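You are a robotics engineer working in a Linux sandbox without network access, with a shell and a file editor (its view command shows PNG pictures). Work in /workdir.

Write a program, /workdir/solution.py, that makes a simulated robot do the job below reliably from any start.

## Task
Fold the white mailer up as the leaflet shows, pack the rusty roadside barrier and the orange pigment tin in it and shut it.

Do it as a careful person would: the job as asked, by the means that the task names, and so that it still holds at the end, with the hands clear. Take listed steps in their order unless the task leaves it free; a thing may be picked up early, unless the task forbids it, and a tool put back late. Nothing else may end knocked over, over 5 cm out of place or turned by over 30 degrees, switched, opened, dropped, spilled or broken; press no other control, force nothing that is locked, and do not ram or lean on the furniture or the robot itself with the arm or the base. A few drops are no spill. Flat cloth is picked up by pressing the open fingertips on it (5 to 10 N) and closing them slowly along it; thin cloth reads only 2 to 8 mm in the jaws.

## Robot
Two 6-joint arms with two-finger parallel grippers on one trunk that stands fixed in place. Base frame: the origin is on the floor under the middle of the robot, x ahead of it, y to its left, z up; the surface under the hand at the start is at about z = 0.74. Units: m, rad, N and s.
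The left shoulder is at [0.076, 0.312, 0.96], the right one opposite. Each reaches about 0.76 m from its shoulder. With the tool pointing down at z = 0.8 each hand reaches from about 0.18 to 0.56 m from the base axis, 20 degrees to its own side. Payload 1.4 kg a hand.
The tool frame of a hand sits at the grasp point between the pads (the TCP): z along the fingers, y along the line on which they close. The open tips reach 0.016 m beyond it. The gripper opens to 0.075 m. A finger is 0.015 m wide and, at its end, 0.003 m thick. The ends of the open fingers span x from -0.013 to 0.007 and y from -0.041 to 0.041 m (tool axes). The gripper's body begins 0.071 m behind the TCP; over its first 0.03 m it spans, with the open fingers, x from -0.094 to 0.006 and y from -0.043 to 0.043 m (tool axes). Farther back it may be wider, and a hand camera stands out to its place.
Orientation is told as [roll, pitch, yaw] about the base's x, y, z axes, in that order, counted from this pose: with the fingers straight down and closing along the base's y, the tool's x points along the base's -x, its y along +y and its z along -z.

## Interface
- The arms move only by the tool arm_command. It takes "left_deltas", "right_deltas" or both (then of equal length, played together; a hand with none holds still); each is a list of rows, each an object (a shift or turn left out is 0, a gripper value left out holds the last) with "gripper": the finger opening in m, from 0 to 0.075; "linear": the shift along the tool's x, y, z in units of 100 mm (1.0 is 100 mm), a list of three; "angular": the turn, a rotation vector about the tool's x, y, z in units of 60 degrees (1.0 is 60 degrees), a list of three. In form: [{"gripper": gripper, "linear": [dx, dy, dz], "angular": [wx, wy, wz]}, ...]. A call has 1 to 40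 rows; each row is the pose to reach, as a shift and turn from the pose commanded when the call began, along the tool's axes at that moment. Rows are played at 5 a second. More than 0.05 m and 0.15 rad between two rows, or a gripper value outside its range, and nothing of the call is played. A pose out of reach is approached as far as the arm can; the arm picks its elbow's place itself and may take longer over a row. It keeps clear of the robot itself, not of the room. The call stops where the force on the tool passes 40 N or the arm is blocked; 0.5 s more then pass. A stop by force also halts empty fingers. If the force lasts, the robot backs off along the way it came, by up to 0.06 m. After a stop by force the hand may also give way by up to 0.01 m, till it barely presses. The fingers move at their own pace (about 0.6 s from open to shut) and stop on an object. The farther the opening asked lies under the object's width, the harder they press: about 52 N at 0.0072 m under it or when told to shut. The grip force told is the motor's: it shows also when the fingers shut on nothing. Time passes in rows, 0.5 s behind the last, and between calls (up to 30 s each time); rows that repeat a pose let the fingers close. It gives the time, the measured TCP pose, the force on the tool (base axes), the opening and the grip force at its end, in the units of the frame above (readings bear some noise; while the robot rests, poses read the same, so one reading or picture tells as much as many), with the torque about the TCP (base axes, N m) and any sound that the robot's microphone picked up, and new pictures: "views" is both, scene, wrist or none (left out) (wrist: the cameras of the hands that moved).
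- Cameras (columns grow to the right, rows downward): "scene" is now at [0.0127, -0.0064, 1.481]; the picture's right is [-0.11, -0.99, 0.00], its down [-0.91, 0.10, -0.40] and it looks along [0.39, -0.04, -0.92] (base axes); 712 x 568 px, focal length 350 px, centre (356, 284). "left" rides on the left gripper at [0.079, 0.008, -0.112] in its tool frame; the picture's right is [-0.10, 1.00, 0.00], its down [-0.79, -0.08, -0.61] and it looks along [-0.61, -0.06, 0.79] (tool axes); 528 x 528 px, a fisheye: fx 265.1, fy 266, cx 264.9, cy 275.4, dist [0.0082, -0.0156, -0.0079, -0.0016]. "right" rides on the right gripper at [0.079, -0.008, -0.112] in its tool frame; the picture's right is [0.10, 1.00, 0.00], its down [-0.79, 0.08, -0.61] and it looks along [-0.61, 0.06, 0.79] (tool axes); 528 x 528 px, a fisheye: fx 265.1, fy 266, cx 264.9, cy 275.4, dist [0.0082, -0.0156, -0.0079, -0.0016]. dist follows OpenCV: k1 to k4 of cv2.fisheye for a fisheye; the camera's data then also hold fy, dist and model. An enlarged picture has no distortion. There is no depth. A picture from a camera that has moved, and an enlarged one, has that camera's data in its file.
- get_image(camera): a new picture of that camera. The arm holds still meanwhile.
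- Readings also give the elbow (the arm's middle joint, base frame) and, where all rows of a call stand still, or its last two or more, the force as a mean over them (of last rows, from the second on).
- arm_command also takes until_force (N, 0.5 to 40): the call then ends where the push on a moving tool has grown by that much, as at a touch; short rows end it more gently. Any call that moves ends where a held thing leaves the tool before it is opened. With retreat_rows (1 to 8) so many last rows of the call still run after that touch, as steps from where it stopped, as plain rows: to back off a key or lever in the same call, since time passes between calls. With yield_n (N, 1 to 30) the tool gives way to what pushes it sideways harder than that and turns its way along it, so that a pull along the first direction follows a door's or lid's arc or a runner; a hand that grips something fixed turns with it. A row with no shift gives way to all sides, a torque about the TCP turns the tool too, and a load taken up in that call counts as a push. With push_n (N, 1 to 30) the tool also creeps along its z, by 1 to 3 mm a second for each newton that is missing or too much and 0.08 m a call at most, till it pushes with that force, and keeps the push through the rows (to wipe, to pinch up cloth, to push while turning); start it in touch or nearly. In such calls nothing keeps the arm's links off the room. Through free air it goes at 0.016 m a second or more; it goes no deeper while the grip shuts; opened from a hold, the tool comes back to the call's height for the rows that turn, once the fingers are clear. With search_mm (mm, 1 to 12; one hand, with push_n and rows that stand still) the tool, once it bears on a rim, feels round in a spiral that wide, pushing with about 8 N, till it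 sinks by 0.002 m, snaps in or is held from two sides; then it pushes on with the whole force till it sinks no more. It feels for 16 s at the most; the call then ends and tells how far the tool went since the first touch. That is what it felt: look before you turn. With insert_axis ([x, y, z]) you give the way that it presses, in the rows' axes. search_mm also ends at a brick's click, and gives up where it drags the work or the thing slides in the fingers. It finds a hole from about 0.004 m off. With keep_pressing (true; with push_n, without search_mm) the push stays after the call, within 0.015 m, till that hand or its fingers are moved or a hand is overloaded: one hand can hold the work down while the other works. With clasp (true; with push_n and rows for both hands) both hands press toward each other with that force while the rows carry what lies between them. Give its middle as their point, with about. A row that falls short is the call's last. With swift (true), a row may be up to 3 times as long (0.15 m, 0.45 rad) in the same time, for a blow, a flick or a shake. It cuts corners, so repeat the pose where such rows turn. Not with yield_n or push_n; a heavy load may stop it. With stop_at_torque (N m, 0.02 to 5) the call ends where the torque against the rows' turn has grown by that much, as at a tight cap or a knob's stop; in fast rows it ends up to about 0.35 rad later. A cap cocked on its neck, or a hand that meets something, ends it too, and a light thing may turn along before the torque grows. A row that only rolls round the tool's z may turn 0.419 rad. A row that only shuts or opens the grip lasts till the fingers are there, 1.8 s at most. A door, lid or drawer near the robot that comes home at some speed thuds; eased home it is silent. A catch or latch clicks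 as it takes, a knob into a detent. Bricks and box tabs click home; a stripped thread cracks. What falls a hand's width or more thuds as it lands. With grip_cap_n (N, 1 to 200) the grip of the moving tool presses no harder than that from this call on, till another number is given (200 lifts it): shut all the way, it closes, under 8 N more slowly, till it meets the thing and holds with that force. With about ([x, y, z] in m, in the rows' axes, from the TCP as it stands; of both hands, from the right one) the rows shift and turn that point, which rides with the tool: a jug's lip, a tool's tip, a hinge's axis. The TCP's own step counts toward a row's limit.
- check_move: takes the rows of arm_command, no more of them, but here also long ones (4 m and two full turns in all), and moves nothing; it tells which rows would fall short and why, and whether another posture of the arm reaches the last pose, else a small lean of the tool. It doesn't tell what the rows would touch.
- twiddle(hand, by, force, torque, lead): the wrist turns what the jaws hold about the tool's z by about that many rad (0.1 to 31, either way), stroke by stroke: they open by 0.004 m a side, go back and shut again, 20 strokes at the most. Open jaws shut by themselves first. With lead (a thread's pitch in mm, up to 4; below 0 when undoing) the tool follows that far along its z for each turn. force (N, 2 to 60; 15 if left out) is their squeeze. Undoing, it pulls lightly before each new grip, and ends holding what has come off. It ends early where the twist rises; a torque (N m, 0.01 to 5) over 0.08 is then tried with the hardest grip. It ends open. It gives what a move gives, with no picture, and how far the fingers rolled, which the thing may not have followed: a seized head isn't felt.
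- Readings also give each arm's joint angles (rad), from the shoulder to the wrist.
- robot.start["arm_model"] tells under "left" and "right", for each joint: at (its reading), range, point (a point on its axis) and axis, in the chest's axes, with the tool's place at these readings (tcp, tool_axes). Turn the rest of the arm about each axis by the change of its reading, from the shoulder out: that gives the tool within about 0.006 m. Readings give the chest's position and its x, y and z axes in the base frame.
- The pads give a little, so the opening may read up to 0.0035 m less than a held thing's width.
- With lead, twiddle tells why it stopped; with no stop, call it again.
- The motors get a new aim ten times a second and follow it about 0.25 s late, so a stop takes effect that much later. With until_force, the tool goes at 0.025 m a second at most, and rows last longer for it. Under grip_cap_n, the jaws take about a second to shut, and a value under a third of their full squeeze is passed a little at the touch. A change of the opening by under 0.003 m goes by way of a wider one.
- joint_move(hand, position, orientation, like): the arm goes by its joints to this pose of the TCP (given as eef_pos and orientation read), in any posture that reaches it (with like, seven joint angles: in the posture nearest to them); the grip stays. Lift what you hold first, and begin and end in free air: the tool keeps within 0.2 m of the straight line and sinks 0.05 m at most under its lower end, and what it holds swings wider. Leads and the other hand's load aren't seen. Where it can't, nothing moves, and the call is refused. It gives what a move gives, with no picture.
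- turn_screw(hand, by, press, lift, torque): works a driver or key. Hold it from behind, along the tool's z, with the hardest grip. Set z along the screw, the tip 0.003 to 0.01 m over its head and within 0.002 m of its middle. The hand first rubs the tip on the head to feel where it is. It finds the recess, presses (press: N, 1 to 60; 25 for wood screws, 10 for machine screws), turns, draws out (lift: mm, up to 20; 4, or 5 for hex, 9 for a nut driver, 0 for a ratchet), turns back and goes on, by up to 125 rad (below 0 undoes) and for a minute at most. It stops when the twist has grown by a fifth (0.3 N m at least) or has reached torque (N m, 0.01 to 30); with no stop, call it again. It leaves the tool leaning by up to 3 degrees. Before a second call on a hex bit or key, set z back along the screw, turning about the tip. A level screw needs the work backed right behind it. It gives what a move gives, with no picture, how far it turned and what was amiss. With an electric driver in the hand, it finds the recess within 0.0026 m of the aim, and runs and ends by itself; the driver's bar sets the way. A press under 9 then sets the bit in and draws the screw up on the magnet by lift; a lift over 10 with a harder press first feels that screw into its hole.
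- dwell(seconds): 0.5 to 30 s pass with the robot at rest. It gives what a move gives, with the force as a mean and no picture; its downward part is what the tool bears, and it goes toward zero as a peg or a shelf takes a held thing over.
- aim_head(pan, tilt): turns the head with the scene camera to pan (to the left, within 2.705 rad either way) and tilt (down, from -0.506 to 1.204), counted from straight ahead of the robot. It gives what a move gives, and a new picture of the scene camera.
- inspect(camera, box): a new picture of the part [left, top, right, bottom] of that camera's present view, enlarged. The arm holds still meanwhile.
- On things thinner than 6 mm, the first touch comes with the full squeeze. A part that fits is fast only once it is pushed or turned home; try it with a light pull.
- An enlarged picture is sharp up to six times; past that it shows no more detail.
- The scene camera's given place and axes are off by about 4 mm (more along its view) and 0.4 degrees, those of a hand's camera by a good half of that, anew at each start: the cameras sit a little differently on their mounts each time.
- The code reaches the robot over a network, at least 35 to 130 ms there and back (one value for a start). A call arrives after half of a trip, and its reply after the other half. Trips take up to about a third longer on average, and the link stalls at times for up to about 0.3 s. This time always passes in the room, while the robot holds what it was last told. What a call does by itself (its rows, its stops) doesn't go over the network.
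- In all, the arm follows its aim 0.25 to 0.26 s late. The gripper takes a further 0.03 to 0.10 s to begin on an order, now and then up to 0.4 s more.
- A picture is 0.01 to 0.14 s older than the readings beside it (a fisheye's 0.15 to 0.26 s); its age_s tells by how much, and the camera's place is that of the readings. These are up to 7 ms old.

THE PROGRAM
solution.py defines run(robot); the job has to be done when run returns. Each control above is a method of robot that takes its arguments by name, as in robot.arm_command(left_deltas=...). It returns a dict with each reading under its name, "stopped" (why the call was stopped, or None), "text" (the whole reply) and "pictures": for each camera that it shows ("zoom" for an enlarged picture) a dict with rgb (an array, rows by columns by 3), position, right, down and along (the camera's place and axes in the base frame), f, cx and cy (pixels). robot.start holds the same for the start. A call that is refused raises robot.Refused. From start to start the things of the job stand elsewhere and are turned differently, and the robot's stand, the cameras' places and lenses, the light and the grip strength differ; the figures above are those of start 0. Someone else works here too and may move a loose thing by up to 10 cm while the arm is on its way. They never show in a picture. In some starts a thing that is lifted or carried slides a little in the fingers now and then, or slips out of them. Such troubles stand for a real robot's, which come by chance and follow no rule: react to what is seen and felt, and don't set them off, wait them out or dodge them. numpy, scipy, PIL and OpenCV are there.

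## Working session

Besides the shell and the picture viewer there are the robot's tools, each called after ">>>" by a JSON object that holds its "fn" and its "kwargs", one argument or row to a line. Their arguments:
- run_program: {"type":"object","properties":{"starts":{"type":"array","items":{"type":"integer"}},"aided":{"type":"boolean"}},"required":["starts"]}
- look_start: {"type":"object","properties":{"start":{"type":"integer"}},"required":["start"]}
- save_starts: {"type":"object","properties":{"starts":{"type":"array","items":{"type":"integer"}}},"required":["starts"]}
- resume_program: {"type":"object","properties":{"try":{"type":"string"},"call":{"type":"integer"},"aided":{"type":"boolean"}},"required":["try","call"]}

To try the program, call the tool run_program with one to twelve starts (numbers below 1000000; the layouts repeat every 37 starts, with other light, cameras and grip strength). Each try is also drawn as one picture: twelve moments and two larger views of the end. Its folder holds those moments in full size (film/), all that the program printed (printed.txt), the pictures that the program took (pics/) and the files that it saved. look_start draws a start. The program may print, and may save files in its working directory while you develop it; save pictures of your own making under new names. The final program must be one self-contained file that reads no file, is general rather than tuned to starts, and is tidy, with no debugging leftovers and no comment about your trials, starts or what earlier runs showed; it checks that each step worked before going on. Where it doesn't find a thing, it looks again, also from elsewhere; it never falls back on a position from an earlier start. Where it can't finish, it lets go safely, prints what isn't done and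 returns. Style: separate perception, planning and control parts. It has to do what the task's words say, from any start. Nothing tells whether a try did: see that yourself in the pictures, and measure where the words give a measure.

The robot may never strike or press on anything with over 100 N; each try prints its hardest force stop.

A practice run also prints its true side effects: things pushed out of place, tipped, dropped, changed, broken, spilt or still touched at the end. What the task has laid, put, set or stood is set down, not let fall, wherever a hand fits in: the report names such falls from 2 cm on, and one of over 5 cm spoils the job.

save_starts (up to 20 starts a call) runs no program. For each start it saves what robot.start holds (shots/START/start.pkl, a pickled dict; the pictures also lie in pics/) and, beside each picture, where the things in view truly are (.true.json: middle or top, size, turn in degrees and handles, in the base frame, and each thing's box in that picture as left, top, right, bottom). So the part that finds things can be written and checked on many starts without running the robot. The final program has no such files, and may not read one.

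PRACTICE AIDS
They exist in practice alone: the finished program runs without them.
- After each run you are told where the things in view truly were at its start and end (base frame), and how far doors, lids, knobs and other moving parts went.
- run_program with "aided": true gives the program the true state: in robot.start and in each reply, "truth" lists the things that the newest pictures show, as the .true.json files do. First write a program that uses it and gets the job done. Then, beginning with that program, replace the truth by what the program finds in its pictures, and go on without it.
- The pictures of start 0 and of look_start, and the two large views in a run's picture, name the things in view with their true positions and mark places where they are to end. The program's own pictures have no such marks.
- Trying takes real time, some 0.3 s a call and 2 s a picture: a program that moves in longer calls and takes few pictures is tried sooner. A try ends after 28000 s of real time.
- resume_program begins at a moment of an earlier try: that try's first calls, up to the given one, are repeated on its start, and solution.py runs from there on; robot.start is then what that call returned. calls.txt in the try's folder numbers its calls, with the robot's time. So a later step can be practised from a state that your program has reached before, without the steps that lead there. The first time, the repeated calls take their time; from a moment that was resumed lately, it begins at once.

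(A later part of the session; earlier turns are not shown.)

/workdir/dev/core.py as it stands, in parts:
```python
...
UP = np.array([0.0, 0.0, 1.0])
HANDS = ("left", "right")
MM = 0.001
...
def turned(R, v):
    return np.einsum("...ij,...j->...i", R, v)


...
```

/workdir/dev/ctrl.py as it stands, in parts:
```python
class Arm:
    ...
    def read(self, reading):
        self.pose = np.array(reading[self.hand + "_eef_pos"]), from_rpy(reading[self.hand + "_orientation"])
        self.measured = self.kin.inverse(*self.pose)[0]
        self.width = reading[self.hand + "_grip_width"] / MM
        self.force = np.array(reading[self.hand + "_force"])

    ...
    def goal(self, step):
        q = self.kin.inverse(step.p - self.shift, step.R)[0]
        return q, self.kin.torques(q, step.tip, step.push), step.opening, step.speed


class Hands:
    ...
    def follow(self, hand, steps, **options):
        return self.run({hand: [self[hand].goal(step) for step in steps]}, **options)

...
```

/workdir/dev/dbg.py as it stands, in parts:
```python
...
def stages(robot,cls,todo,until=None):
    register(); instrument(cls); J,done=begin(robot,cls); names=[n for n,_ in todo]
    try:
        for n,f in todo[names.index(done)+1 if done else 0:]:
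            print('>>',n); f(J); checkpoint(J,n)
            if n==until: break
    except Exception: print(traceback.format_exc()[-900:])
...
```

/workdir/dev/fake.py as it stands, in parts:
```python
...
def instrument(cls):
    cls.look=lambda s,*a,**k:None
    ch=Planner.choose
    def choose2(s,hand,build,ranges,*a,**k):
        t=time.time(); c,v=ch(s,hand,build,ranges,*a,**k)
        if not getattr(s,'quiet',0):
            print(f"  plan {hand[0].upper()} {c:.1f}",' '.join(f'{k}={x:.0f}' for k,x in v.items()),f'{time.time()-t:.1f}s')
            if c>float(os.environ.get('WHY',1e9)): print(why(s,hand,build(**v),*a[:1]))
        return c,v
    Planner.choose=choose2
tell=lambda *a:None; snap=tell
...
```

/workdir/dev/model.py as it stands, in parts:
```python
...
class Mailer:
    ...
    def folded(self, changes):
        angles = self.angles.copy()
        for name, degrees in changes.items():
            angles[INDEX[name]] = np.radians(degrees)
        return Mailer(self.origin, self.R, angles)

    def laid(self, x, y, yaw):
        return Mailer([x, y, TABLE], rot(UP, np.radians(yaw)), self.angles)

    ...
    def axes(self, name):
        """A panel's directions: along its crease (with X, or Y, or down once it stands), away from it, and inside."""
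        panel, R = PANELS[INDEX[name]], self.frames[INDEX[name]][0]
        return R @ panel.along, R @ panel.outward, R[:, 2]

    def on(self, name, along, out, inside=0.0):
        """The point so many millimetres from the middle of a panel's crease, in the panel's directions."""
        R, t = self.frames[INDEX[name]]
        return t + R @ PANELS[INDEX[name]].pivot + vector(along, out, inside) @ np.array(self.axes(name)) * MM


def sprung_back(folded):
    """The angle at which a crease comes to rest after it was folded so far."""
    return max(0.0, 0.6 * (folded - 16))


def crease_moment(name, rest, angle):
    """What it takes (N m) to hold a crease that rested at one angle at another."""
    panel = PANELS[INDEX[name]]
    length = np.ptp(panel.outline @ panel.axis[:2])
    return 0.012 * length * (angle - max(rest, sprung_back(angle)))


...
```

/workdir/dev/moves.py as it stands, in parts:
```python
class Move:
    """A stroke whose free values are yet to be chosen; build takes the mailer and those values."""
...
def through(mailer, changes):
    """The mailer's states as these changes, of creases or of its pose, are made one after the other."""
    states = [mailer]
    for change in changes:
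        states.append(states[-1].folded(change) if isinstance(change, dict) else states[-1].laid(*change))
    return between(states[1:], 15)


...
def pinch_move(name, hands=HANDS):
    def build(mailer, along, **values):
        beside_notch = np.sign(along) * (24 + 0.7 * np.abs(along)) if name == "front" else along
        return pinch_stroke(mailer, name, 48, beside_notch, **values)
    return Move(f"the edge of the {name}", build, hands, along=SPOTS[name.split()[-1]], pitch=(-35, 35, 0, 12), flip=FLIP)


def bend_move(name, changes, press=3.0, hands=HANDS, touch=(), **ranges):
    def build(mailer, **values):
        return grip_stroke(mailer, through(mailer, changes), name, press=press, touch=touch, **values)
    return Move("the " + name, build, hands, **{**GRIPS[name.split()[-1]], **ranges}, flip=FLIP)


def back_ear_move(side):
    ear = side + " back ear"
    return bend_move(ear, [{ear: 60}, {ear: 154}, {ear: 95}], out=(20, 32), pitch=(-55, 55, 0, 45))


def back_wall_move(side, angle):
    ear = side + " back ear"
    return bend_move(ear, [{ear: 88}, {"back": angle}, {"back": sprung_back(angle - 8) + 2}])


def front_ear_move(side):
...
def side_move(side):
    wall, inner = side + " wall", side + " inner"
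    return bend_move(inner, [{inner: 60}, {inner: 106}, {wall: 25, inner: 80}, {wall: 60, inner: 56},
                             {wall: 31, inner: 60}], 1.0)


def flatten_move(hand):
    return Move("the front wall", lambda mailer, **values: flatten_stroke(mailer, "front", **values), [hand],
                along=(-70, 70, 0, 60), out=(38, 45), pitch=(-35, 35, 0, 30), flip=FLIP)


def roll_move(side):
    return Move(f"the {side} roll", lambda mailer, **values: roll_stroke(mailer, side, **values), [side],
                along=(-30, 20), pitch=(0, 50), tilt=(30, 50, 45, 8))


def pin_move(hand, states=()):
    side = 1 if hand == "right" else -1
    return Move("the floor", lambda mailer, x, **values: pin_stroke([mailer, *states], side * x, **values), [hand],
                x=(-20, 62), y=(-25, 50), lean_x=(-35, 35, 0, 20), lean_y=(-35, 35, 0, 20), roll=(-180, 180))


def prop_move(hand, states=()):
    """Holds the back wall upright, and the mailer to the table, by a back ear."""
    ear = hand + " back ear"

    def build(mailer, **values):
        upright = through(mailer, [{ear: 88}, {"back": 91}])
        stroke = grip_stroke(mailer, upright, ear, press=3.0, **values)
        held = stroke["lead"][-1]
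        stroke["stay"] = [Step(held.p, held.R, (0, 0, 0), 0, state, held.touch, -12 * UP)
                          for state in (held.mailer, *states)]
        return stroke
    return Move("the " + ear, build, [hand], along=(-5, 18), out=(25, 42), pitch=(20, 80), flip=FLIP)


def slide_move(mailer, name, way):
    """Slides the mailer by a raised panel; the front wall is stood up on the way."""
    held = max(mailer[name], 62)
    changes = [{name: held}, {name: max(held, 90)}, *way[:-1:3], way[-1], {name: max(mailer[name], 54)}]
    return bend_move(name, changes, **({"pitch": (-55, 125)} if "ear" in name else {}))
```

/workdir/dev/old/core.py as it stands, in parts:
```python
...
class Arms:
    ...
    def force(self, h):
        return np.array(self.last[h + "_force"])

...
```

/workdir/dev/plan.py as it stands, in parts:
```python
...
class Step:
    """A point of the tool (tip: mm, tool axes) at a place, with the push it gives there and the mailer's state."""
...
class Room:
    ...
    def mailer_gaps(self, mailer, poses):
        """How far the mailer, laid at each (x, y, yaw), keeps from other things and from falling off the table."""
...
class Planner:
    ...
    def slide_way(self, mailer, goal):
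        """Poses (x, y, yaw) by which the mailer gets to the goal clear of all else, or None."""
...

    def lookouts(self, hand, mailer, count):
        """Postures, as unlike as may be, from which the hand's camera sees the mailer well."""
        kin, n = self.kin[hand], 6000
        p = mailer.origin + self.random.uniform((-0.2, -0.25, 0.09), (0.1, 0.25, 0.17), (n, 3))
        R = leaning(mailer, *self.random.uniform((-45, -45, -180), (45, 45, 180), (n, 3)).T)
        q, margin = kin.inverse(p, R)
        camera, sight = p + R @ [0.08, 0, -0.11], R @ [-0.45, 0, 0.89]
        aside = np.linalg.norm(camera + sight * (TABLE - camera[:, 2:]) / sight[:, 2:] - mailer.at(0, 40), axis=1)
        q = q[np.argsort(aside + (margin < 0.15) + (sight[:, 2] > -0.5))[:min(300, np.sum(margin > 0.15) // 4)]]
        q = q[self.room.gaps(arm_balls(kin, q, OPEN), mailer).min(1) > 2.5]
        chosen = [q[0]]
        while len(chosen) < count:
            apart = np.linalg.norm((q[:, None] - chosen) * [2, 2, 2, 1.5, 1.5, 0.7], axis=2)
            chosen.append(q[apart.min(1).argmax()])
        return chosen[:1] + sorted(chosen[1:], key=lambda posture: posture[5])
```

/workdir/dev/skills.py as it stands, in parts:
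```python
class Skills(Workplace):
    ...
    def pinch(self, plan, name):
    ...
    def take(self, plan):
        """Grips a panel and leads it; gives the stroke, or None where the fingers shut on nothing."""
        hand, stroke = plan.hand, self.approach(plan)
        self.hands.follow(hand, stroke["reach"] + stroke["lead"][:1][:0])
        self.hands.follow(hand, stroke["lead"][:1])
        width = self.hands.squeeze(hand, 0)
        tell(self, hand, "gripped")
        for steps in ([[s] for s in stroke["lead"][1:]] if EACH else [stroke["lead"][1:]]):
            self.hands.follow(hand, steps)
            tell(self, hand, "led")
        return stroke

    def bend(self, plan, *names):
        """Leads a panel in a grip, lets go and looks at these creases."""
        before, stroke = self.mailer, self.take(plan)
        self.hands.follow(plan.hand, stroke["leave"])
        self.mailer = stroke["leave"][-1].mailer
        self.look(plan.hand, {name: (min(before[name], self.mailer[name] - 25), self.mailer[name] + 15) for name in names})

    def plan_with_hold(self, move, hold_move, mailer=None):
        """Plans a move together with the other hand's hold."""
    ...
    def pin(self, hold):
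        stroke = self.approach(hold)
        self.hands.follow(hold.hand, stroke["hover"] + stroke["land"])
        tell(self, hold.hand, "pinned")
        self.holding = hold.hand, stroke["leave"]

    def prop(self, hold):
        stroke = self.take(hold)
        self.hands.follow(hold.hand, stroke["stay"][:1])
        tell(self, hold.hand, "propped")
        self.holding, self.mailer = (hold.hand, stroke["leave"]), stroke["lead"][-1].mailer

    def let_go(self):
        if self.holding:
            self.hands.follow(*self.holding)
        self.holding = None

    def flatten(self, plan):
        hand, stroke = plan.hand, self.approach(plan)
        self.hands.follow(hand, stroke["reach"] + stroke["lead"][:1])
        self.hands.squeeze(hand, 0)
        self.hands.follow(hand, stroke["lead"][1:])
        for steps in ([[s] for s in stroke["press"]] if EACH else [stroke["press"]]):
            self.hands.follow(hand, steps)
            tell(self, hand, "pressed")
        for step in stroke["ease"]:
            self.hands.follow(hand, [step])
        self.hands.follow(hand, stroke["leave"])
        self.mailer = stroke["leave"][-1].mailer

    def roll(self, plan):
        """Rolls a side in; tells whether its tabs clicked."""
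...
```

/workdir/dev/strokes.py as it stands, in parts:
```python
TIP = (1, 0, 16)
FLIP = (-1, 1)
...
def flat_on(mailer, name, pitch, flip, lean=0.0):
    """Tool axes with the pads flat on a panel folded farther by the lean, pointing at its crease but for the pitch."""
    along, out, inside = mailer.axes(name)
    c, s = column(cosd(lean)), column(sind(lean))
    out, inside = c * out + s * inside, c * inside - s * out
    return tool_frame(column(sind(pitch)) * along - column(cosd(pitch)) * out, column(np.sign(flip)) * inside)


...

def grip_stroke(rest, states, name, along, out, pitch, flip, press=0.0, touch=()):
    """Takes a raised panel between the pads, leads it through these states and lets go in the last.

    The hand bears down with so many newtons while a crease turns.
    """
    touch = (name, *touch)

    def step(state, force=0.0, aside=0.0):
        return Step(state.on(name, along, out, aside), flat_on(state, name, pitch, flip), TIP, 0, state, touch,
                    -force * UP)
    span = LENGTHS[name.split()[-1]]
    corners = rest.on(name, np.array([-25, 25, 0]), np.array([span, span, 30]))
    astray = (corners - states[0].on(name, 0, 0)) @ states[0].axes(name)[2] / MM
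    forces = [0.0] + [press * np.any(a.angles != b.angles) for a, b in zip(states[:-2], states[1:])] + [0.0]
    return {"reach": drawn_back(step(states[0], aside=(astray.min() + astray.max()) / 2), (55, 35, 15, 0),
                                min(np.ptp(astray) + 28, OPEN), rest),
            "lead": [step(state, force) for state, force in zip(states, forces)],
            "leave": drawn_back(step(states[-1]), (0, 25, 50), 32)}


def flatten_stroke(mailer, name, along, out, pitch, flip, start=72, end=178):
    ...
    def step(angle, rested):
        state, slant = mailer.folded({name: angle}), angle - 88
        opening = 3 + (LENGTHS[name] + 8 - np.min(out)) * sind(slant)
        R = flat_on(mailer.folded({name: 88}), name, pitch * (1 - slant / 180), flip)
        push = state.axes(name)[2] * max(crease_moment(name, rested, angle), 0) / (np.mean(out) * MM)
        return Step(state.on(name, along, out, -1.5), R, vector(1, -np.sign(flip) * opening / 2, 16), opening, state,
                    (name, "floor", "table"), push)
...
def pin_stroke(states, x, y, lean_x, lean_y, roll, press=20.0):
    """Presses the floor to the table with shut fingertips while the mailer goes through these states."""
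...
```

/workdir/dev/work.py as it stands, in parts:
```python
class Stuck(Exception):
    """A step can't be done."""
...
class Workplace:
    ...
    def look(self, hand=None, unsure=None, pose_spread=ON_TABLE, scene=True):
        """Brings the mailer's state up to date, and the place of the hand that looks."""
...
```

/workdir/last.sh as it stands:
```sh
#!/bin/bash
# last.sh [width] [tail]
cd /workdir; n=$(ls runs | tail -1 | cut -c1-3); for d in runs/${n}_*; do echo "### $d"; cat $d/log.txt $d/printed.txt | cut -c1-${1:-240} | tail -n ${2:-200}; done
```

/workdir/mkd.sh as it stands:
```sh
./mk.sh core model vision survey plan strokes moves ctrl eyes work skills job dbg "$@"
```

```bash
cd /workdir; python3 - <<'E'
p='dev/plan.py'; s=open(p).read()
s=s.replace('''    def lookouts(self''','''    def places(self, mailer, liked, count=16):
        """Poses (x, y, yaw) at which the mailer lies clear of all else, from the nearest to the liked one on."""
        astray = self.random.normal(size=(800, 3)) * np.linspace(0, 2.5, 800)[:, None]
        astray = astray[np.argsort(np.linalg.norm(astray, axis=1))]
        poses = liked + astray * [0.025, 0.05, 14]
        chosen = []
        for i in np.flatnonzero(self.room.mailer_gaps(mailer, poses) > 0.015):
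            if all(np.linalg.norm(astray[i] - astray[k]) > 0.9 for k in chosen):
                chosen.append(i)
        return poses[chosen[:count]]

    def lookouts(self''')
open(p,'w').write(s)
open('dev/job.py','w').write('''

HANDLES = ("front", "left inner", "right inner", "left back ear", "right back ear")
GRIPPABLE = 27


class Job(Skills):
    def home(self):
        """Where the mailer is best worked on: beside the leaflet while it is flat, then between the hands."""
        x = max(0.38, self.room.near + 0.075)
        return np.array([x, 0.08, -90] if self.mailer["back"] > 38 else [x - 0.02, self.room.left - 0.27, -88])

    def handles(self):
        m = self.mailer
        return [name for name in HANDLES if m[name] > GRIPPABLE and m[name.split()[0] + " wall" if "inner" in name else "floor"] < 10]

    def slide_to(self, goal):
        for _ in range(6):
            m = self.mailer
            if np.linalg.norm(m.origin[:2] - goal[:2]) < 0.012 and abs((m.yaw - goal[2] + 180) % 360 - 180) < 4:
                return
            way = self.planner.slide_way(m, goal)
            if way is None:
                break
            for count in (24, 17, 11, 6):
                plan = self.plan(*(slide_move(m, name, way[:count]) for name in self.handles()))
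                if plan.cost < 40:
                    break
            self.bend(plan, *self.handles())
        raise Stuck("the mailer can't be slid to where the hands reach it")

    def reach(self, *moves, good=15):
        """A plan for one of these moves; where the mailer lies badly for them, it is slid elsewhere first."""
        plan = self.plan(*moves)
        for _ in range(2):
            if plan.cost < good or not self.handles():
                break
            best = plan.cost - 5, None
            for pose in self.planner.places(self.mailer, self.home()):
                cost = self.plan(*moves, mailer=self.mailer.laid(*pose), rounds=3).cost
                best = min(best, (cost, pose), key=lambda pair: pair[0])
                if cost < good / 3:
                    break
            if best[1] is None or best[0] >= 100:
                break
            self.slide_to(best[1])
            plan = self.plan(*moves)
        return plan

    def lift_edge(self, name):
        """Pinches a flat panel up till it rests high enough to be gripped."""
        for _ in range(6):
            if self.mailer[name] > GRIPPABLE:
                return
            self.pinch(self.reach(pinch_move(name)), name)
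        raise Stuck(f"the {name} doesn't come up")

    def lift_edges(self, names):
        """Those that the hands get at best come first."""
        while any(self.mailer[name] <= GRIPPABLE for name in names):
            self.lift_edge(min((name for name in names if self.mailer[name] <= GRIPPABLE),
                               key=lambda name: self.plan(pinch_move(name), rounds=3).cost))

    def fold_back_ear(self, side):
        ear = side + " back ear"
        for _ in range(3):
            if self.mailer[ear] > 70:
                return
            self.bend(self.reach(back_ear_move(side)), ear)
        raise Stuck(f"the {ear} doesn't stay in")

    def raise_back(self):
        """Lifts the back wall by an ear till it rests half way up."""
        for _ in range(5):
            if self.mailer["back"] > 38:
                return
            angle = 66 if self.mailer["back"] < 15 else 95
            self.bend(self.reach(*(back_wall_move(side, angle) for side in HANDS), good=25), "back")
        raise Stuck("the back wall doesn't come up")

    def stand_front(self):
        """Folds the front wall flat on the floor, from where it springs back upright."""
        for _ in range(3):
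            if self.mailer["front"] > 83:
                return
            plan, hold = min((self.plan_with_hold(flatten_move(hand), pin_move) for hand in HANDS),
                             key=lambda pair: pair[0].cost + pair[1].cost)
            self.pin(hold)
            self.flatten(plan)
            self.let_go()
            self.look(plan.hand, {"front": (55, 105), "left front ear": (-55, 5), "right front ear": (-55, 5)})
        raise Stuck("the front wall doesn't stay up")

    def fold_front_ear(self, side):
        ear = side + " front ear"
        for _ in range(3):
            if self.mailer[ear] > 70:
                return
            self.bend(self.plan(front_ear_move(side)), ear, "front")
        raise Stuck(f"the {ear} doesn't stay in")

    def crease_side(self, side):
        self.bend(self.plan(side_move(side)), side + " wall", side + " inner")

    def roll_in(self, side, hold_move):
        upright = self.mailer.folded({"back": 91}) if hold_move is prop_move else self.mailer
        plan, hold = self.plan_with_hold(roll_move(side), hold_move, upright)
        self.prop(hold) if hold_move is prop_move else self.pin(hold)
        self.roll(plan)
        self.let_go()
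        self.look(plan.hand, {side + " wall": (20, 100), "back": (30, 100)})
''')
E
cat > dev/e21.py <<'E'
def run(robot):
    stages(robot,Job,[('rbe',0),('inners',lambda J:J.lift_edges(['left inner','right inner'])),('back',Job.raise_back),('centre',lambda J:J.slide_to(J.planner.places(J.mailer,J.home())[0])),('stand',Job.stand_front),
      ('rfe',lambda J:J.fold_front_ear('right')),('lfe',lambda J:J.fold_front_ear('left')),('rside',lambda J:J.crease_side('right')),('rroll',lambda J:J.roll_in('right',prop_move)),
      ('lside',lambda J:J.crease_side('left')),('lroll',lambda J:J.roll_in('left',pin_move))])
E
sed -i 's/^    cls.look=lambda s,\*a,\*\*k:None/    cls.look=lambda s,*a,**k:None; cp0=globals()["checkpoint"]; globals()["checkpoint"]=lambda J,n:(cp0(J,n),print(est_line(J.mailer)))/' dev/fake.py
./mkd.sh e21;  time python3 dev/fake.py $(cat resume.txt) 2>&1 | grep -v "^ *$" | cut -c1-200 | grep -vE "plan . [1-9][0-9][0-9]\." | head -150
```

```text
>> inners
  plan L 0.4 along=-35 pitch=2 flip=0 0.4s
  plan L 0.3 along=-30 pitch=3 flip=1 0.6s
  plan L 0.3 along=-29 pitch=2 flip=1 0.6s
  plan L 0.4 along=-28 pitch=4 flip=-1 0.5s
  plan L 4.7 along=23 out=33 pitch=45 flip=1 1.3s
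  plan R 0.0 along=-2 out=33 pitch=3 flip=0 1.4s
  plan L 0.3 along=-29 pitch=3 flip=-1 0.7s
  plan L 0.3 along=-30 pitch=3 flip=-0 0.6s
== inners call 177 t=102 real=15
front=48 Lbe=75 Linner=31 Rbe=75 Rinner=54 @360.0,150.0,-88.0
>> back
  plan L 8.4 along=11 out=38 pitch=11 flip=-1 0.6s
  plan L 2.7 along=-7 out=30 pitch=38 flip=-1 1.1s
== back call 189 t=130 real=22
front=48 back=45 Lbe=88 Linner=31 Rbe=75 Rinner=54 @360.0,150.0,-88.0
>> centre
  plan L 4.0 along=-16 out=23 pitch=-21 flip=0 1.2s
  plan R 8.2 along=75 out=22 pitch=5 flip=-0 1.0s
  plan L 0.0 along=-1 out=34 pitch=-0 flip=-0 1.2s
== centre call 195 t=145 real=28
front=48 back=45 Lbe=88 Linner=54 Rbe=75 Rinner=54 @380.0,80.0,-90.0
>> stand
  plan L 0.0 along=1 out=39 pitch=-1 flip=0 1.3s
  plan L 0.2 along=-28 out=38 pitch=5 flip=0 1.0s
  plan L 1.3 along=-56 out=38 pitch=17 flip=0 1.1s
  plan R 2.7 x=62 y=17 lean_x=22 lean_y=-24 roll=-180 1.4s
  plan R 0.1 along=14 out=38 pitch=-8 flip=-0 0.9s
  plan R 1.8 along=70 out=39 pitch=-20 flip=-0 1.0s
  plan L 1.7 x=59 y=10 lean_x=-9 lean_y=-6 roll=-180 1.5s
== stand call 208 t=176 real=41
front=97 back=45 Lbe=88 Linner=54 Rbe=75 Rinner=54 @380.0,80.0,-90.0
>> rfe
  plan L 0.3 along=-8 out=42 pitch=89 flip=1 1.2s
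== rfe call 215 t=203 real=42
front=92 back=45 Lbe=88 Linner=54 Rfe=92 Rbe=75 Rinner=54 @380.0,80.0,-90.0
>> lfe
  plan L 0.1 along=-4 out=42 pitch=84 flip=-0 1.2s
== lfe call 221 t=224 real=44
front=92 back=45 Lfe=92 Lbe=88 Linner=54 Rfe=92 Rbe=75 Rinner=54 @380.0,80.0,-90.0
>> rside
  plan R 0.1 along=-2 out=29 pitch=11 flip=1 1.0s
== rside call 228 t=244 real=46
front=92 back=45 Lfe=92 Lbe=88 Linner=54 Rfe=92 Rbe=75 Rwall=31 Rinner=60 @380.0,80.0,-90.0
>> rroll
  plan R 0.0 along=-19 pitch=25 tilt=45 0.9s
  plan L 0.0 along=-1 out=34 pitch=49 flip=-0 2.5s
== rroll call 241 t=294 real=49
front=92 back=91 Lfe=92 Lbe=88 Linner=54 Rfe=92 Rbe=75 Rwall=90 Rtop=90 Rinner=90 @380.0,80.0,-90.0
>> lside
  plan L 0.4 along=-14 out=25 pitch=25 flip=-0 1.4s
== lside call 248 t=315 real=51
front=92 back=91 Lfe=92 Lbe=88 Lwall=31 Linner=60 Rfe=92 Rbe=75 Rwall=90 Rtop=90 Rinner=90 @380.0,80.0,-90.0
>> lroll
  plan L 0.0 along=14 pitch=39 tilt=45 0.9s
  plan R 2.6 x=55 y=-22 lean_x=22 lean_y=-2 roll=-86 1.5s
== lroll call 257 t=360 real=55
front=92 back=91 Lfe=92 Lbe=88 Lwall=90 Ltop=90 Linner=90 Rfe=92 Rbe=75 Rwall=90 Rtop=90 Rinner=90 @380.0,80.0,-90.0
real	0m55.590s
user	1m7.665s
sys	0m2.530s
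```

>>> {"fn": "resume_program", "kwargs": {
  "try": "037_start2",
  "call": 145,
  "aided": true
}}

```text
start 2: the program ran to its end; ended at 740 s after 154 calls; force stops 1, the hardest at 40 N; side effects: none; picture: runs/038_start2/film.png
truly, at the start (base frame, m): white mailer middle [0.426, 0.18, 0.741], turned -42.0 degrees; rusty roadside barrier middle [0.4, -0.359, 0.752], turned 166.0 degrees; white mailer inside top [0.429, 0.183, 0.743], turned -42.0 degrees; orange pigment tin middle [0.401, -0.219, 0.749], turned 87.0 degrees; white mailer right front ear middle [0.454, 0.03, 0.741], turned to -0.0 degrees (shut 90.0, open 0.0); white mailer left inner wall middle [0.277, 0.317, 0.741], turned to 0.0 degrees (shut 90.0, open 0.0); white mailer left wall top middle [0.303, 0.293, 0.741], turned to 0.0 degrees (shut 90.0, open 0.0); white mailer left back ear middle [0.398, 0.331, 0.741], turned to 0.0 degrees (shut 90.0, open 0.0); white mailer left outer wall middle [0.329, 0.269, 0.741], turned to 0.0 degrees (shut 90.0, open 0.0); mailer leaflet middle [0.687, -0.216, 0.873], turned -95.0 degrees; white mailer front wall middle [0.363, 0.111, 0.741], turned to 0.0 degrees (shut 90.0, open 0.0); white mailer left lid wing middle [0.47, 0.394, 0.741], turned to 0.0 degrees (shut 90.0, open 0.0); white mailer right inner wall middle [0.576, 0.044, 0.741], turned to 0.0 degrees (shut 90.0, open 0.0); white mailer right wall top middle [0.549, 0.068, 0.741], turned to 0.0 degrees (shut 90.0, open 0.0); white mailer right outer wall middle [0.523, 0.092, 0.741], turned to 0.0 degrees (shut 90.0, open 0.0); white mailer left front ear middle [0.273, 0.194, 0.741], turned to -0.0 degrees (shut 90.0, open 0.0)
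truly, at the end (base frame, m): white mailer middle [0.396, 0.084, 0.742], turned -94.0 degrees; rusty roadside barrier middle [0.4, -0.359, 0.752], turned 166.0 degrees; white mailer inside top [0.4, 0.084, 0.743], turned -94.0 degrees; orange pigment tin middle [0.401, -0.219, 0.749], turned 87.0 degrees; white mailer right back ear middle [0.462, -0.024, 0.781], turned to 70.8 degrees (shut 90.0, open 0.0); white mailer left front ear middle [0.336, 0.211, 0.772], turned to -1.1 degrees (shut 90.0, open 0.0); white mailer right outer wall middle [0.388, -0.046, 0.742], turned to 0.0 degrees (shut 90.0, open 0.0); white mailer front wall middle [0.329, 0.088, 0.773], turned to 80.4 degrees (shut 90.0, open 0.0); white mailer right front ear middle [0.321, -0.034, 0.772], turned to -1.1 degrees (shut 90.0, open 0.0); white mailer back wall middle [0.484, 0.079, 0.76], turned to 34.4 degrees (shut 90.0, open 0.0); white mailer right wall top middle [0.386, -0.082, 0.742], turned to 0.5 degrees (shut 90.0, open 0.0); white mailer right inner wall middle [0.384, -0.109, 0.763], turned to 42.1 degrees (shut 90.0, open 0.0); white mailer left outer wall middle [0.404, 0.215, 0.742], turned to 0.3 degrees (shut 90.0, open 0.0); white mailer right lid wing middle [0.554, -0.037, 0.812], turned to 0.3 degrees (shut 90.0, open 0.0); white mailer lid middle [0.561, 0.074, 0.812], turned to -0.6 degrees (shut 90.0, open 0.0); white mailer left back ear middle [0.475, 0.184, 0.78], turned to 69.8 degrees (shut 90.0, open 0.0)
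truly, parts that move: white mailer right front ear turns from 90 (shut) to 0 (open) degrees: -0 at the start, -11.8 to -0 on the way, -1.1 at the end; white mailer left inner wall turns from 90 (shut) to 0 (open) degrees: 0 at the start, -1.1 to 93.1 on the way, 43.5 at the end; white mailer left wall top turns from 90 (shut) to 0 (open) degrees: 0 at the start, -0.9 to 10.1 on the way, 0.7 at the end; white mailer left back ear turns from 90 (shut) to 0 (open) degrees: 0 at the start, 0 to 95.6 on the way, 69.8 at the end; white mailer left outer wall turns from 90 (shut) to 0 (open) degrees: 0 at the start, -0.2 to 1.5 on the way, 0.3 at the end; white mailer front wall turns from 90 (shut) to 0 (open) degrees: 0 at the start, 0 to 140.9 on the way, 80.4 at the end; white mailer left lid wing turns from 90 (shut) to 0 (open) degrees: 0 at the start, 0 to 0.7 on the way, 0.6 at the end; white mailer right inner wall turns from 90 (shut) to 0 (open) degrees: 0 at the start, -0.4 to 91.5 on the way, 42.1 at the end
```

```bash
cd /workdir; ./last.sh 250 400 | grep -vE "plan . [1-9][0-9][0-9]\."
```

```text
### runs/038_start2
>> inners
  plan L 0.4 along=-35 pitch=2 flip=0
  plan L 0.3 along=-30 pitch=3 flip=1
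  [147] look 193/202 [-0.  0. -0.] front=47 Lbe=74 Rbe=75 Rwall=2 @370.1,214.1,-85.9 | front=48 Lbe=76 Rbe=76 @367,217,-85
  [153] shut L tip[200, -31, 2] err[0, -3, -2] w=73.2 F[-1, 1, 26] | front=48 Lbe=75 Rbe=76 @367,216,-85
  [154] tipped L tip[187, -30, 31] err[2, -1, -2] w=65.9 F[0, 2, 23] | front=48 Lbe=75 Rbe=76 Rtop=3 Rinner=49 @367,217,-85
  [157] look 326/341 [ 0.2 -0.4 -2.6] front=47 Lbe=76 Lwall=4 Lwing=2 Rbe=76 Rinner=20 @370.0,213.2,-85.9 | front=48 Lbe=75 Rbe=76 Rinner=20 @367,215,-85
  plan L 0.3 along=-32 pitch=3 flip=0
  [159] look 218/227 [-0.  0. -0.] front=47 flap=2 Lbe=75 Rbe=76 Rwall=2 Rinner=20 Rwing=2 @370.5,213.6,-85.3 | front=48 Lbe=75 Rbe=76 Rinner=20 @367,215,-85
  [164] shut L tip[198, -34, 2] err[0, -3, -1] w=69.1 F[-1, 1, 27] | front=48 Lbe=75 Rbe=76 Rinner=20 @366,214,-85
  [165] tipped L tip[177, -32, 21] err[-7, -2, -10] w=39.4 F[-1, 1, 25] | front=48 Lbe=75 Rbe=76 Rtop=11 Rinner=92 @366,214,-85
  [168] look 316/345 [ 0.4 -0.5 -2. ] front=47 flap=2 Lbe=76 Lwall=2 Rbe=76 Rinner=43 Rwing=2 @369.6,211.4,-85.6 | front=48 Lbe=75 Rbe=76 Rinner=43 @367,213,-85
  plan L 0.3 along=-35 pitch=1 flip=-0
  plan L 3.3 along=23 out=27 pitch=45 flip=0
  plan R 0.0 along=-3 out=33 pitch=3 flip=1
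  [171] look 331/359 [0.  0.  0.9] front=47 Lbe=75 Rbe=75 Rinner=45 Rwing=2 @367.9,210.1,-85.0 | front=48 Lbe=75 Rbe=76 Rinner=43 @367,213,-85
  [174] gripped R tip[188, 2, 34] err[2, 5, 4] w=1.9 F[2, -3, 0] | front=48 Lbe=75 Rbe=76 Rtop=3 Rinner=58 @368,213,-85
  [175] led R tip[251, -24, 31] err[3, 3, 2] w=1.9 F[0, 1, 0] | front=48 Lbe=75 Rbe=76 Rinner=53 @354,155,-87
  [178] look 754/784 [0.1 0.6 0.8] front=47 Lbe=75 Rbe=74 Rinner=44 @356.5,151.3,-87.8 | front=48 Lbe=75 Rbe=76 Rinner=44 @354,155,-87
  plan L 0.3 along=-31 pitch=2 flip=-0
  [181] look 229/254 [-0.  -0.   0.3] front=47 lid=2 flap=3 Lbe=75 Rbe=75 Rinner=44 @356.9,151.1,-87.7 | front=48 Lbe=75 Rbe=76 Rinner=44? @354,155,-87
  [185] shut L tip[-208, -33, 3] err[-6, -4, 2] w=58.3 F[2, 0, 29] | front=48 Lbe=75 Rbe=76 Rinner=44? @354,155,-87
  [186] tipped L tip[-194, -30, 21] err[2, 0, -3] w=38.9 F[-3, -2, 25] | front=48 Lbe=75 Rbe=76 Rinner=44? @354,155,-87
  [189] look 645/673 [ 0.2  0.4 -0.2] front=47 Lbe=75 Rbe=74 Rinner=45 @357.0,150.7,-87.6 | front=48 Lbe=75 Rbe=76 Rinner=44? @355,153,-87
  plan L 0.3 along=-32 pitch=3 flip=-0
  [191] look 225/249 [-0. -0. -0.] front=47 lid=2 flap=2 Lbe=75 Rbe=76 Rinner=44 @358.2,151.0,-87.6 | front=48 Lbe=75 Rbe=76 Rinner=44? @355,153,-87
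  [196] shut L tip[-202, -35, 1] err[-1, -4, 1] w=72.9 F[3, 0, 27] | front=48 Lbe=75 Rbe=76 Rinner=44? @355,154,-87
  [197] tipped L tip[-188, -30, 31] err[-1, 1, 2] w=66.2 F[-4, -1, 26] | front=48 Lbe=75 Ltop=4 Linner=49 Rbe=76 Rinner=44? @355,154,-87
  [200] look 644/677 [ 0.3  0.2 -0.9] front=47 Lbe=75 Linner=20 Rbe=74 Rinner=45 @356.4,151.8,-87.6 | front=48 Lbe=75 Linner=19 Rbe=76 Rinner=44? @355,154,-87
  plan L 0.3 along=-28 pitch=3 flip=-1
  [202] look 241/267 [-0.  -0.  -0.3] front=47 Lbe=75 Linner=20 Lwing=2 Rbe=76 Rinner=45 @357.5,151.4,-87.5 | front=48 Lbe=75 Linner=19 Rbe=76 Rinner=44? @355,154,-87
  [206] shut L tip[-200, -30, 1] err[-1, -3, 0] w=68.6 F[1, 1, 28] | front=48 Lbe=75 Linner=20 Rbe=76 Rinner=44? @354,156,-87
  [207] tipped L tip[-177, -28, 21] err[7, 0, -6] w=38.1 F[-1, -2, 23] | front=48 Lbe=74 Ltop=10 Linner=93 Rbe=76 Rinner=44? @354,156,-87
  [210] look 657/696 [ 0.1 -0.2 -0.9] front=47 Lbe=74 Linner=45 Rbe=74 Rinner=45 @356.4,154.7,-87.8 | front=48 Lbe=74 Linner=44 Rbe=76 Rinner=44? @354,156,-87
== inners call 210 t=514 real=838
>> back
  plan L 6.5 along=16 out=38 pitch=11 flip=-1
  [212] look 269/296 [0.  0.  0.3] front=47 Lbe=73 Linner=45 Rbe=77 Rinner=45 @355.9,153.3,-87.9 | front=48 Lbe=74 Linner=44 Rbe=76 Rinner=44? @354,156,-87
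  [215] gripped L tip[-95, 80, 41] err[1, 1, 2] w=2.2 F[-1, -3, 0] | front=48 Lbe=87 Linner=44 Rbe=75 Rinner=44? @356,154,-86
  [216] led L tip[-95, 62, 45] err[1, 3, 1] w=2.2 F[0, -5, 0] | front=47 back=28 Lbe=88 Linner=44 Rbe=75 Rinner=44? @358,153,-86
  [219] look 572/624 [-0.2 -0.1 -0.8] front=47 back=24 Lbe=86 Linner=45 Rbe=74 Rtop=-2 Rinner=45 @360.1,150.7,-87.0 | front=47 back=24 Lbe=76 Linner=44 Rbe=75 Rinner=44? @358,153,-86
  plan L 4.9 along=-10 out=34 pitch=35 flip=-1
  [221] look 201/233 [0.  0.  0.4] front=48 back=24 Lbe=86 Linner=45 Rbe=75 Rinner=45 @359.9,150.9,-86.9 | front=47 back=24 Lbe=76 Linner=44 Rbe=75 Rinner=44? @358,153,-86
  [224] gripped L tip[-95, 88, 50] err[1, 1, 0] w=1.9 F[-1, 0, 0] | front=47 back=23 Lbe=88 Linner=44 Rbe=75 Rinner=44? @358,153,-86
  [225] led L tip[-95, 73, 57] err[1, 4, 1] w=1.9 F[0, -5, 0] | front=47 back=44 Lbe=88 Linner=44 Rbe=75 Rinner=44? @362,150,-85
  [228] look 505/556 [-0.1 -0.1 -0.1] front=47 back=36 Lbe=88 Linner=46 Rbe=74 Rtop=-2 Rinner=45 @363.8,148.2,-85.6 | front=47 back=37 Lbe=76 Linner=44 Rbe=75 Rinner=44? @362,150,-85
  plan L 0.0 along=-2 out=38 pitch=45 flip=-0
  [230] look 245/270 [ 0.  -0.   0.4] front=48 back=37 Lbe=88 Linner=46 Rbe=75 Rtop=-2 Rinner=45 @363.9,148.3,-85.4 | front=47 back=37 Lbe=76 Linner=44 Rbe=75 Rinner=44? @362,150,-85
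  [233] gripped L tip[-96, 68, 53] err[0, 1, -1] w=2.2 F[0, 0, 2] | front=47 back=37 Lbe=88 Linner=44 Rbe=75 Rinner=44? @363,150,-84
  [234] led L tip[-95, 62, 54] err[1, 2, 1] w=2.2 F[0, -8, 0] | front=47 back=44 Lbe=87 Linner=44 Rbe=75 Rinner=44? @364,147,-84
  [237] look 554/601 [-0.1 -0.2 -0. ] front=47 back=39 Lbe=88 Ltop=-2 Linner=46 Rbe=74 Rtop=-2 Rinner=45 @366.9,145.4,-84.2 | front=47 back=39 Lbe=76 Linner=43 Rbe=75 Rinner=44? @365,147,-84
== back call 237 t=567 real=956
>> centre
  plan L 3.4 along=14 out=22 pitch=-4 flip=0
  plan R 3.7 along=75 out=23 pitch=5 flip=-1
  plan L 0.0 along=-0 out=30 pitch=-1 flip=-0
  [239] look 268/324 [ 0.  -0.   0.5] front=46 back=39 Lbe=88 Ltop=-2 Linner=45 Rbe=74 Rtop=-2 Rinner=45 @366.7,144.8,-84.1 | front=47 back=39 Lbe=76 Linner=43 Rbe=75 Rinner=44? @365,147,-84
  [242] gripped L tip[-182, 2, 29] err[3, 2, 0] w=1.9 F[0, 2, 0] | front=47 back=38 Lbe=76 Ltop=2 Linner=56 Rbe=75 Rinner=44? @369,144,-83
  [243] led L tip[-121, 28, 26] err[0, 3, 0] w=1.9 F[3, -6, 3] | front=47 back=37 Lbe=76 Ltop=2 Linner=50 Rbe=75 Rinner=44? @381,81,-89
  [246] look 680/742 [ 0.1 -0.2 -0.5] front=46 back=37 Lbe=75 Ltop=-2 Linner=47 Rbe=74 Rtop=-2 Rinner=46 @382.1,78.9,-89.9 | front=47 back=37 Lbe=76 Linner=44 Rbe=75 Rinner=44? @381,81,-89
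== centre call 246 t=588 real=1001
>> stand
  plan L 0.0 along=-0 out=40 pitch=-0 flip=0
  plan L 0.7 along=-46 out=38 pitch=11 flip=1
  plan R 11.0 x=49 y=42 lean_x=30 lean_y=-20 roll=-180
  plan R 0.2 along=11 out=39 pitch=-10 flip=-1
  plan R 1.0 along=53 out=38 pitch=-13 flip=-0
  plan L 5.5 x=62 y=42 lean_x=-12 lean_y=4 roll=180
  [248] look 246/301 [-0.   0.  -0.4] front=46 back=37 Lbe=74 Ltop=-2 Linner=46 Rbe=77 Rtop=-2 Rinner=46 @382.5,77.6,-89.9 | front=47 back=37 Lbe=76 Linner=44 Rbe=75 Rinner=44? @381,81,-89
  [249] pinned L tip[-62, 38, 3] err[0, 0, 1] w=0.0 F[1, 0, 21] | front=47 back=35 Lbe=76 Linner=44 Rbe=75 Rinner=44? @381,81,-89
  [251] look 209/231 [ 0.  -0.  -0.5] front=46 back=35 Lbe=74 Ltop=-2 Linner=47 Rbe=77 Rtop=-3 Rinner=45 @383.0,79.7,-89.7 | front=47 back=35 Lbe=76 Linner=44 Rbe=75 Rinner=44? @381,81,-89
  [255] pressed R tip[57, -18, 22] err[4, -13, 17] w=37.8 F[3, -5, 12] | front=137 back=35 Lfe=-5 Lbe=76 Linner=44 Rfe=-5 Rbe=75 Rinner=44? @382,81,-89
  [263] look 417/470 [-0.2 -0.  -0.8] front=75 back=34 Lbe=75 Ltop=-2 Linner=47 Rbe=77 Rtop=-3 Rinner=46 @386.7,76.5,-87.7 | front=76 back=35 Lbe=76 Linner=44 Rbe=75 Rinner=44? @384,80,-87
  plan L 0.0 along=0 out=40 pitch=-0 flip=0
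  plan L 0.5 along=-39 out=38 pitch=9 flip=1
  plan R 13.3 x=57 y=11 lean_x=30 lean_y=-17 roll=179
  plan L 0.8 along=-47 out=39 pitch=14 flip=1
  plan R 5.4 x=60 y=33 lean_x=31 lean_y=-18 roll=-165
  plan R 0.2 along=11 out=40 pitch=-11 flip=-1
  plan L 13.6 x=52 y=44 lean_x=-33 lean_y=25 roll=119
  plan R 0.5 along=39 out=38 pitch=-9 flip=-1
  plan R 0.9 along=52 out=42 pitch=-14 flip=-0
  plan L 7.2 x=62 y=32 lean_x=-22 lean_y=-2 roll=156
  [266] look 285/306 [-0.  -0.   1.2] front=75 back=35 Lbe=73 Ltop=-2 Linner=47 Rbe=74 Rtop=-3 Rinner=46 @386.7,76.2,-87.9 | front=76 back=35 Lbe=70 Linner=44? Rbe=75 Rinner=42 @385,80,-87
  [267] pinned R tip[65, 40, 2] err[6, 2, -2] w=0.0 F[-1, 0, 20] | front=76 back=35 Lbe=70 Linner=44? Rbe=71 Rinner=42 @385,80,-87
  [269] look 103/168 [0.  0.  0.3] front=75 back=34 Lbe=73 Ltop=-2 Linner=47 Rbe=74 Rtop=-3 Rinner=46 @385.6,75.6,-87.8 | front=76 back=35 Lbe=70? Linner=44? Rbe=71 Rinner=42 @385,80,-87
  [273] pressed L tip[-47, -16, 24] err[0, -11, 19] w=36.7 F[-2, -5, 16] | front=141 back=35 Lfe=-12 Lbe=70 Linner=44? Rfe=-12 Rbe=71 Rinner=42 @385,80,-87
  [281] look 364/435 [ 0.1  0.5 -0.2] front=80 back=33 lid=2 Lbe=73 Ltop=-2 Linner=47 Rbe=74 Rtop=-3 Rinner=46 @388.5,77.3,-88.9 | front=80 back=35 Lbe=70 Linner=44? Rbe=71 Rinner=42 @387,81,-88
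  plan L 0.0 along=-0 out=43 pitch=0 flip=1
  plan L 1.4 along=-51 out=40 pitch=25 flip=0
  plan R 4.8 x=49 y=40 lean_x=22 lean_y=-16 roll=-180
  plan R 0.2 along=17 out=38 pitch=-9 flip=-1
  plan R 0.7 along=44 out=39 pitch=-13 flip=-1
  plan L 10.7 x=45 y=10 lean_x=-35 lean_y=-14 roll=167
  [284] look 278/301 [-0.  -0.   1.1] front=80 back=35 Lbe=73 Ltop=-2 Linner=47 Rbe=70 Rtop=-3 Rinner=46 Rwing=2 @387.8,77.5,-88.8 | front=80 back=35 Lbe=70 Linner=44? Rbe=71 Rinner=42 @387,81,-88
  [285] pinned R tip[53, 47, 2] err[4, 2, -2] w=0.0 F[0, 0, 20] | front=80 back=35 Lbe=70 Linner=44? Rbe=71 Rinner=42 @387,81,-88
  [287] look 108/186 [ 0.  -0.   0.4] front=80 back=34 Lbe=70 Ltop=-2 Linner=47 Rbe=70 Rtop=-3 Rinner=47 Rwing=2 @386.7,76.2,-89.4 | front=80 back=35 Lbe=70? Linner=44? Rbe=71 Rinner=42 @387,81,-88
  [291] pressed L tip[-58, -37, 7] err[-7, -31, 2] w=37.3 F[-1, -7, 9] | front=107 back=35 Lbe=70 Linner=44 Rbe=71 Rinner=42? @389,81,-89
  [299] look 354/437 [ 0.2 -0.  -0.2] front=80 back=33 Lbe=70 Ltop=-3 Linner=47 Rbe=70 Rtop=-4 Rinner=46 @397.4,81.1,-94.1 | front=80 back=34 Lbe=70 Linner=44? Rbe=71 Rinner=42 @396,84,-94
Traceback (most recent call last):
  File "solution.py", line 1819, in stages
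    print('>>',n); f(J); checkpoint(J,n)
                   ~^^^
  File "solution.py", line 1716, in stand_front
    raise Stuck("the front wall doesn't stay up")
sol.Stuck: the front wall doesn't stay up
```

```bash
cd /workdir
python3 - <<'E'
p='dev/strokes.py'; s=open(p).read()
s=s.replace('''def grip_stroke(rest, states, name, along, out, pitch, flip, press=0.0, touch=()):
    """Takes a raised panel between the pads, leads it through these states and lets go in the last.

    The hand bears down with so many newtons while a crease turns.
    """
    touch = (name, *touch)

    def step(state, force=0.0, aside=0.0):
        return Step(state.on(name, along, out, aside), flat_on(state, name, pitch, flip), TIP, 0, state, touch,
                    -force * UP)
''','''def turning_force(state, crease, rest, place):
    """The push at this place that holds a crease at its angle."""
    _, out, inside = state.axes(crease)
    way = np.cross(np.cross(out, inside), np.mean(np.reshape(place, (-1, 3)), 0) - state.on(crease, 0, 0))
    return way / (way @ way) * max(crease_moment(crease, rest, state[crease]), 0)


def grip_stroke(rest, states, name, along, out, pitch, flip, press=0.0, touch=(), lever=None):
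    """Takes a raised panel between the pads, leads it through these states and lets go in the last.

    The hand bears down with so many newtons while a crease turns. The lever is a crease that turns in the pads' plane.
    """
    touch = (name, *touch)

    def step(state, force=0.0, aside=0.0):
        place = state.on(name, along, out, aside)
        push = turning_force(state, lever, rest[lever], place) if lever and force else 0
        return Step(place, flat_on(state, name, pitch, flip), TIP, 0, state, touch, push - force * UP)
''')
s=s.replace('''        push = state.axes(name)[2] * max(crease_moment(name, rested, angle), 0) / (np.mean(out) * MM)
        return Step(state.on(name, along, out, -1.5), R,''','''        place = state.on(name, along, out, -1.5)
        push = turning_force(state, name, rested, place)
        if rested == rest:
            push = push + state.axes(name)[2] * np.interp(angle, (88, 100, 140, 170), (0, 2.5, 3.5, 13))
        return Step(place, R,''')
open(p,'w').write(s)
p='dev/moves.py'; s=open(p).read()
s=s.replace('''def bend_move(name, changes, press=3.0, hands=HANDS, touch=(), **ranges):
    def build(mailer, **values):
        return grip_stroke(mailer, through(mailer, changes), name, press=press, touch=touch, **values)''','''def bend_move(name, changes, press=3.0, hands=HANDS, touch=(), lever=None, **ranges):
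    def build(mailer, **values):
        return grip_stroke(mailer, through(mailer, changes), name, press=press, touch=touch, lever=lever, **values)''')
s=s.replace('''{"back": sprung_back(angle - 8) + 2}])''','''{"back": sprung_back(angle) + 3}], 6.0, lever="back")''')
s=s.replace('''along=(-70, 70, 0, 60), out=(38, 45), pitch=(-35, 35, 0, 30), flip=FLIP)''','''along=(-70, 70, 0, 60), out=(44, 48), pitch=(-30, 30, 0, 15), flip=FLIP)''')
s=s.replace('''def pin_move(hand, states=()):
    side = 1 if hand == "right" else -1
    return Move("the floor", lambda mailer, x, **values: pin_stroke([mailer, *states], side * x, **values), [hand],
                x=(-20, 62), y=(-25, 50),''','''def pin_move(hand, states=(), x=(-20, 62)):
    side = 1 if hand == "right" else -1
    return Move("the floor", lambda mailer, x, **values: pin_stroke([mailer, *states], side * x, **values), [hand],
                x=x, y=(-25, 50),''')
s=s.replace('''def prop_move(''','''def side_pin_move(hand, states=()):
    return pin_move(hand, states, (110, 152))


def prop_move(''')
s=s.replace('''{"back": 91}])
        stroke = grip_stroke(mailer, upright, ear, press=3.0, **values)
        held = stroke["lead"][-1]
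        stroke["stay"] = [Step(held.p, held.R, (0, 0, 0), 0, state, held.touch, -12 * UP)
                          for state in (held.mailer, *states)]''','''{"back": 93}])
        stroke = grip_stroke(mailer, upright + upright[-1:], ear, press=6.0, lever="back", **values)
        held = stroke["lead"][-1] = stroke["lead"][-2]
        stroke["stay"] = [Step(held.p + turned(held.R, held.tip), held.R, TIP, 0, state, held.touch, held.push - 6 * UP)
                          for state in (held.mailer, *states)]''')
s=s.replace('''stroke = grip_stroke(mailer, upright + upright[-1:], ear, press=6.0, lever="back", **values)
        held = stroke["lead"][-1] = stroke["lead"][-2]''','''stroke = grip_stroke(mailer, upright + upright[-1:], ear, press=6.0, lever="back", **values)
        stroke["lead"].pop()
        held = stroke["lead"][-1]''')
open(p,'w').write(s)
p='dev/job.py'; s=open(p).read()
s=s.replace('flatten_move(hand), pin_move)','flatten_move(hand), side_pin_move)')
s=s.replace('''good=25), "back")''','''good=25), "back", "left back ear", "right back ear")''')
s=s.replace('''        for _ in range(3):
            if self.mailer["front"] > 83:
                return
            plan, hold''','''        for enough in (85, 83, 79, 75):
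            if self.mailer["front"] > enough:
                return
            plan, hold''')
open(p,'w').write(s)
p='dev/skills.py'; s=open(p).read()
s=s.replace('''        self.hands.follow(hand, stroke["lead"][1:])
        for steps in ([[s] for s in stroke["press"]] if EACH else [stroke["press"]]):''','''        self.hands.follow(hand, stroke["lead"][1:])
        tell(self, hand, "upright")
        for steps in ([[s] for s in stroke["press"]] if EACH else [stroke["press"]]):''')
s=s.replace('''        for step in stroke["ease"]:
            self.hands.follow(hand, [step])
''','''        for steps in stroke["ease"][:2], stroke["ease"][2:]:
            self.hands.follow(hand, steps)
''')
s=s.replace('''for steps in ([[s] for s in stroke["lead"][1:]] if EACH else [stroke["lead"][1:]]):''','''for steps in ([stroke["lead"][i:i + 3] for i in range(1, len(stroke["lead"]), 3)] if EACH else [stroke["lead"][1:]]):''')
open(p,'w').write(s)
E
grep -n "forces = " dev/strokes.py
cat > dev/e21.py <<'E'
EACH=True
def run(robot):
    stages(robot,Job,[('centre',0),('stand',Job.stand_front),
      ('rfe',lambda J:J.fold_front_ear('right')),('lfe',lambda J:J.fold_front_ear('left')),('rside',lambda J:J.crease_side('right')),('rroll',lambda J:J.roll_in('right',prop_move)),
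      ('lside',lambda J:J.crease_side('left')),('lroll',lambda J:J.roll_in('left',pin_move))])
E
echo /workdir/runs/038_start2/cp_centre.pkl > resume.txt
./mkd.sh e21;  time python3 dev/fake.py $(cat resume.txt) 2>&1 | grep -v "^ *$" | cut -c1-200 | grep -vE "plan . [1-9][0-9][0-9]\." | head -150
```

```text
82:    forces = [0.0] + [press * np.any(a.angles != b.angles) for a, b in zip(states[:-2], states[1:])] + [0.0]
>> stand
  plan L 0.0 along=0 out=46 pitch=0 flip=0 1.0s
  plan R 0.6 x=148 y=49 lean_x=14 lean_y=2 roll=180 1.2s
  plan R 0.3 along=26 out=44 pitch=-5 flip=-0 0.7s
  plan L 0.1 x=148 y=19 lean_x=-5 lean_y=4 roll=-162 1.2s
== stand call 262 t=37 real=4
front=97 back=37 Lbe=75 Ltop=-2 Linner=47 Rbe=74 Rtop=-2 Rinner=46 @382.1,78.9,-89.9
>> rfe
  plan L 0.4 along=-4 out=42 pitch=90 flip=1 1.0s
== rfe call 274 t=68 real=5
front=92 back=37 Lbe=75 Ltop=-2 Linner=47 Rfe=92 Rbe=74 Rtop=-2 Rinner=46 @382.1,78.9,-89.9
>> lfe
  plan L 0.1 along=-3 out=42 pitch=84 flip=-1 1.2s
== lfe call 285 t=91 real=7
front=92 back=37 Lfe=92 Lbe=75 Ltop=-2 Linner=47 Rfe=92 Rbe=74 Rtop=-2 Rinner=46 @382.1,78.9,-89.9
>> rside
  plan R 0.1 along=-4 out=29 pitch=10 flip=0 1.1s
== rside call 296 t=115 real=9
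front=92 back=37 Lfe=92 Lbe=75 Ltop=-2 Linner=47 Rfe=92 Rbe=74 Rwall=31 Rtop=-2 Rinner=60 @382.1,78.9,-89.9
>> rroll
  plan R 0.0 along=8 pitch=38 tilt=45 0.7s
  plan L 0.0 along=-3 out=27 pitch=41 flip=-1 1.5s
== rroll call 321 t=172 real=11
front=92 back=93 Lfe=92 Lbe=88 Ltop=-2 Linner=47 Rfe=92 Rbe=74 Rwall=90 Rtop=90 Rinner=90 @382.1,78.9,-89.9
>> lside
  plan L 0.5 along=-22 out=33 pitch=26 flip=-1 0.8s
== lside call 332 t=196 real=13
front=92 back=93 Lfe=92 Lbe=88 Lwall=31 Ltop=-2 Linner=60 Rfe=92 Rbe=74 Rwall=90 Rtop=90 Rinner=90 @382.1,78.9,-89.9
>> lroll
  plan L 0.0 along=-20 pitch=28 tilt=45 0.6s
  plan R 3.4 x=48 y=-12 lean_x=9 lean_y=-25 roll=175 1.3s
== lroll call 352 t=249 real=15
front=92 back=93 Lfe=92 Lbe=88 Lwall=90 Ltop=90 Linner=90 Rfe=92 Rbe=74 Rwall=90 Rtop=90 Rinner=90 @382.1,78.9,-89.9
real	0m16.175s
user	0m22.286s
sys	0m0.806s
```

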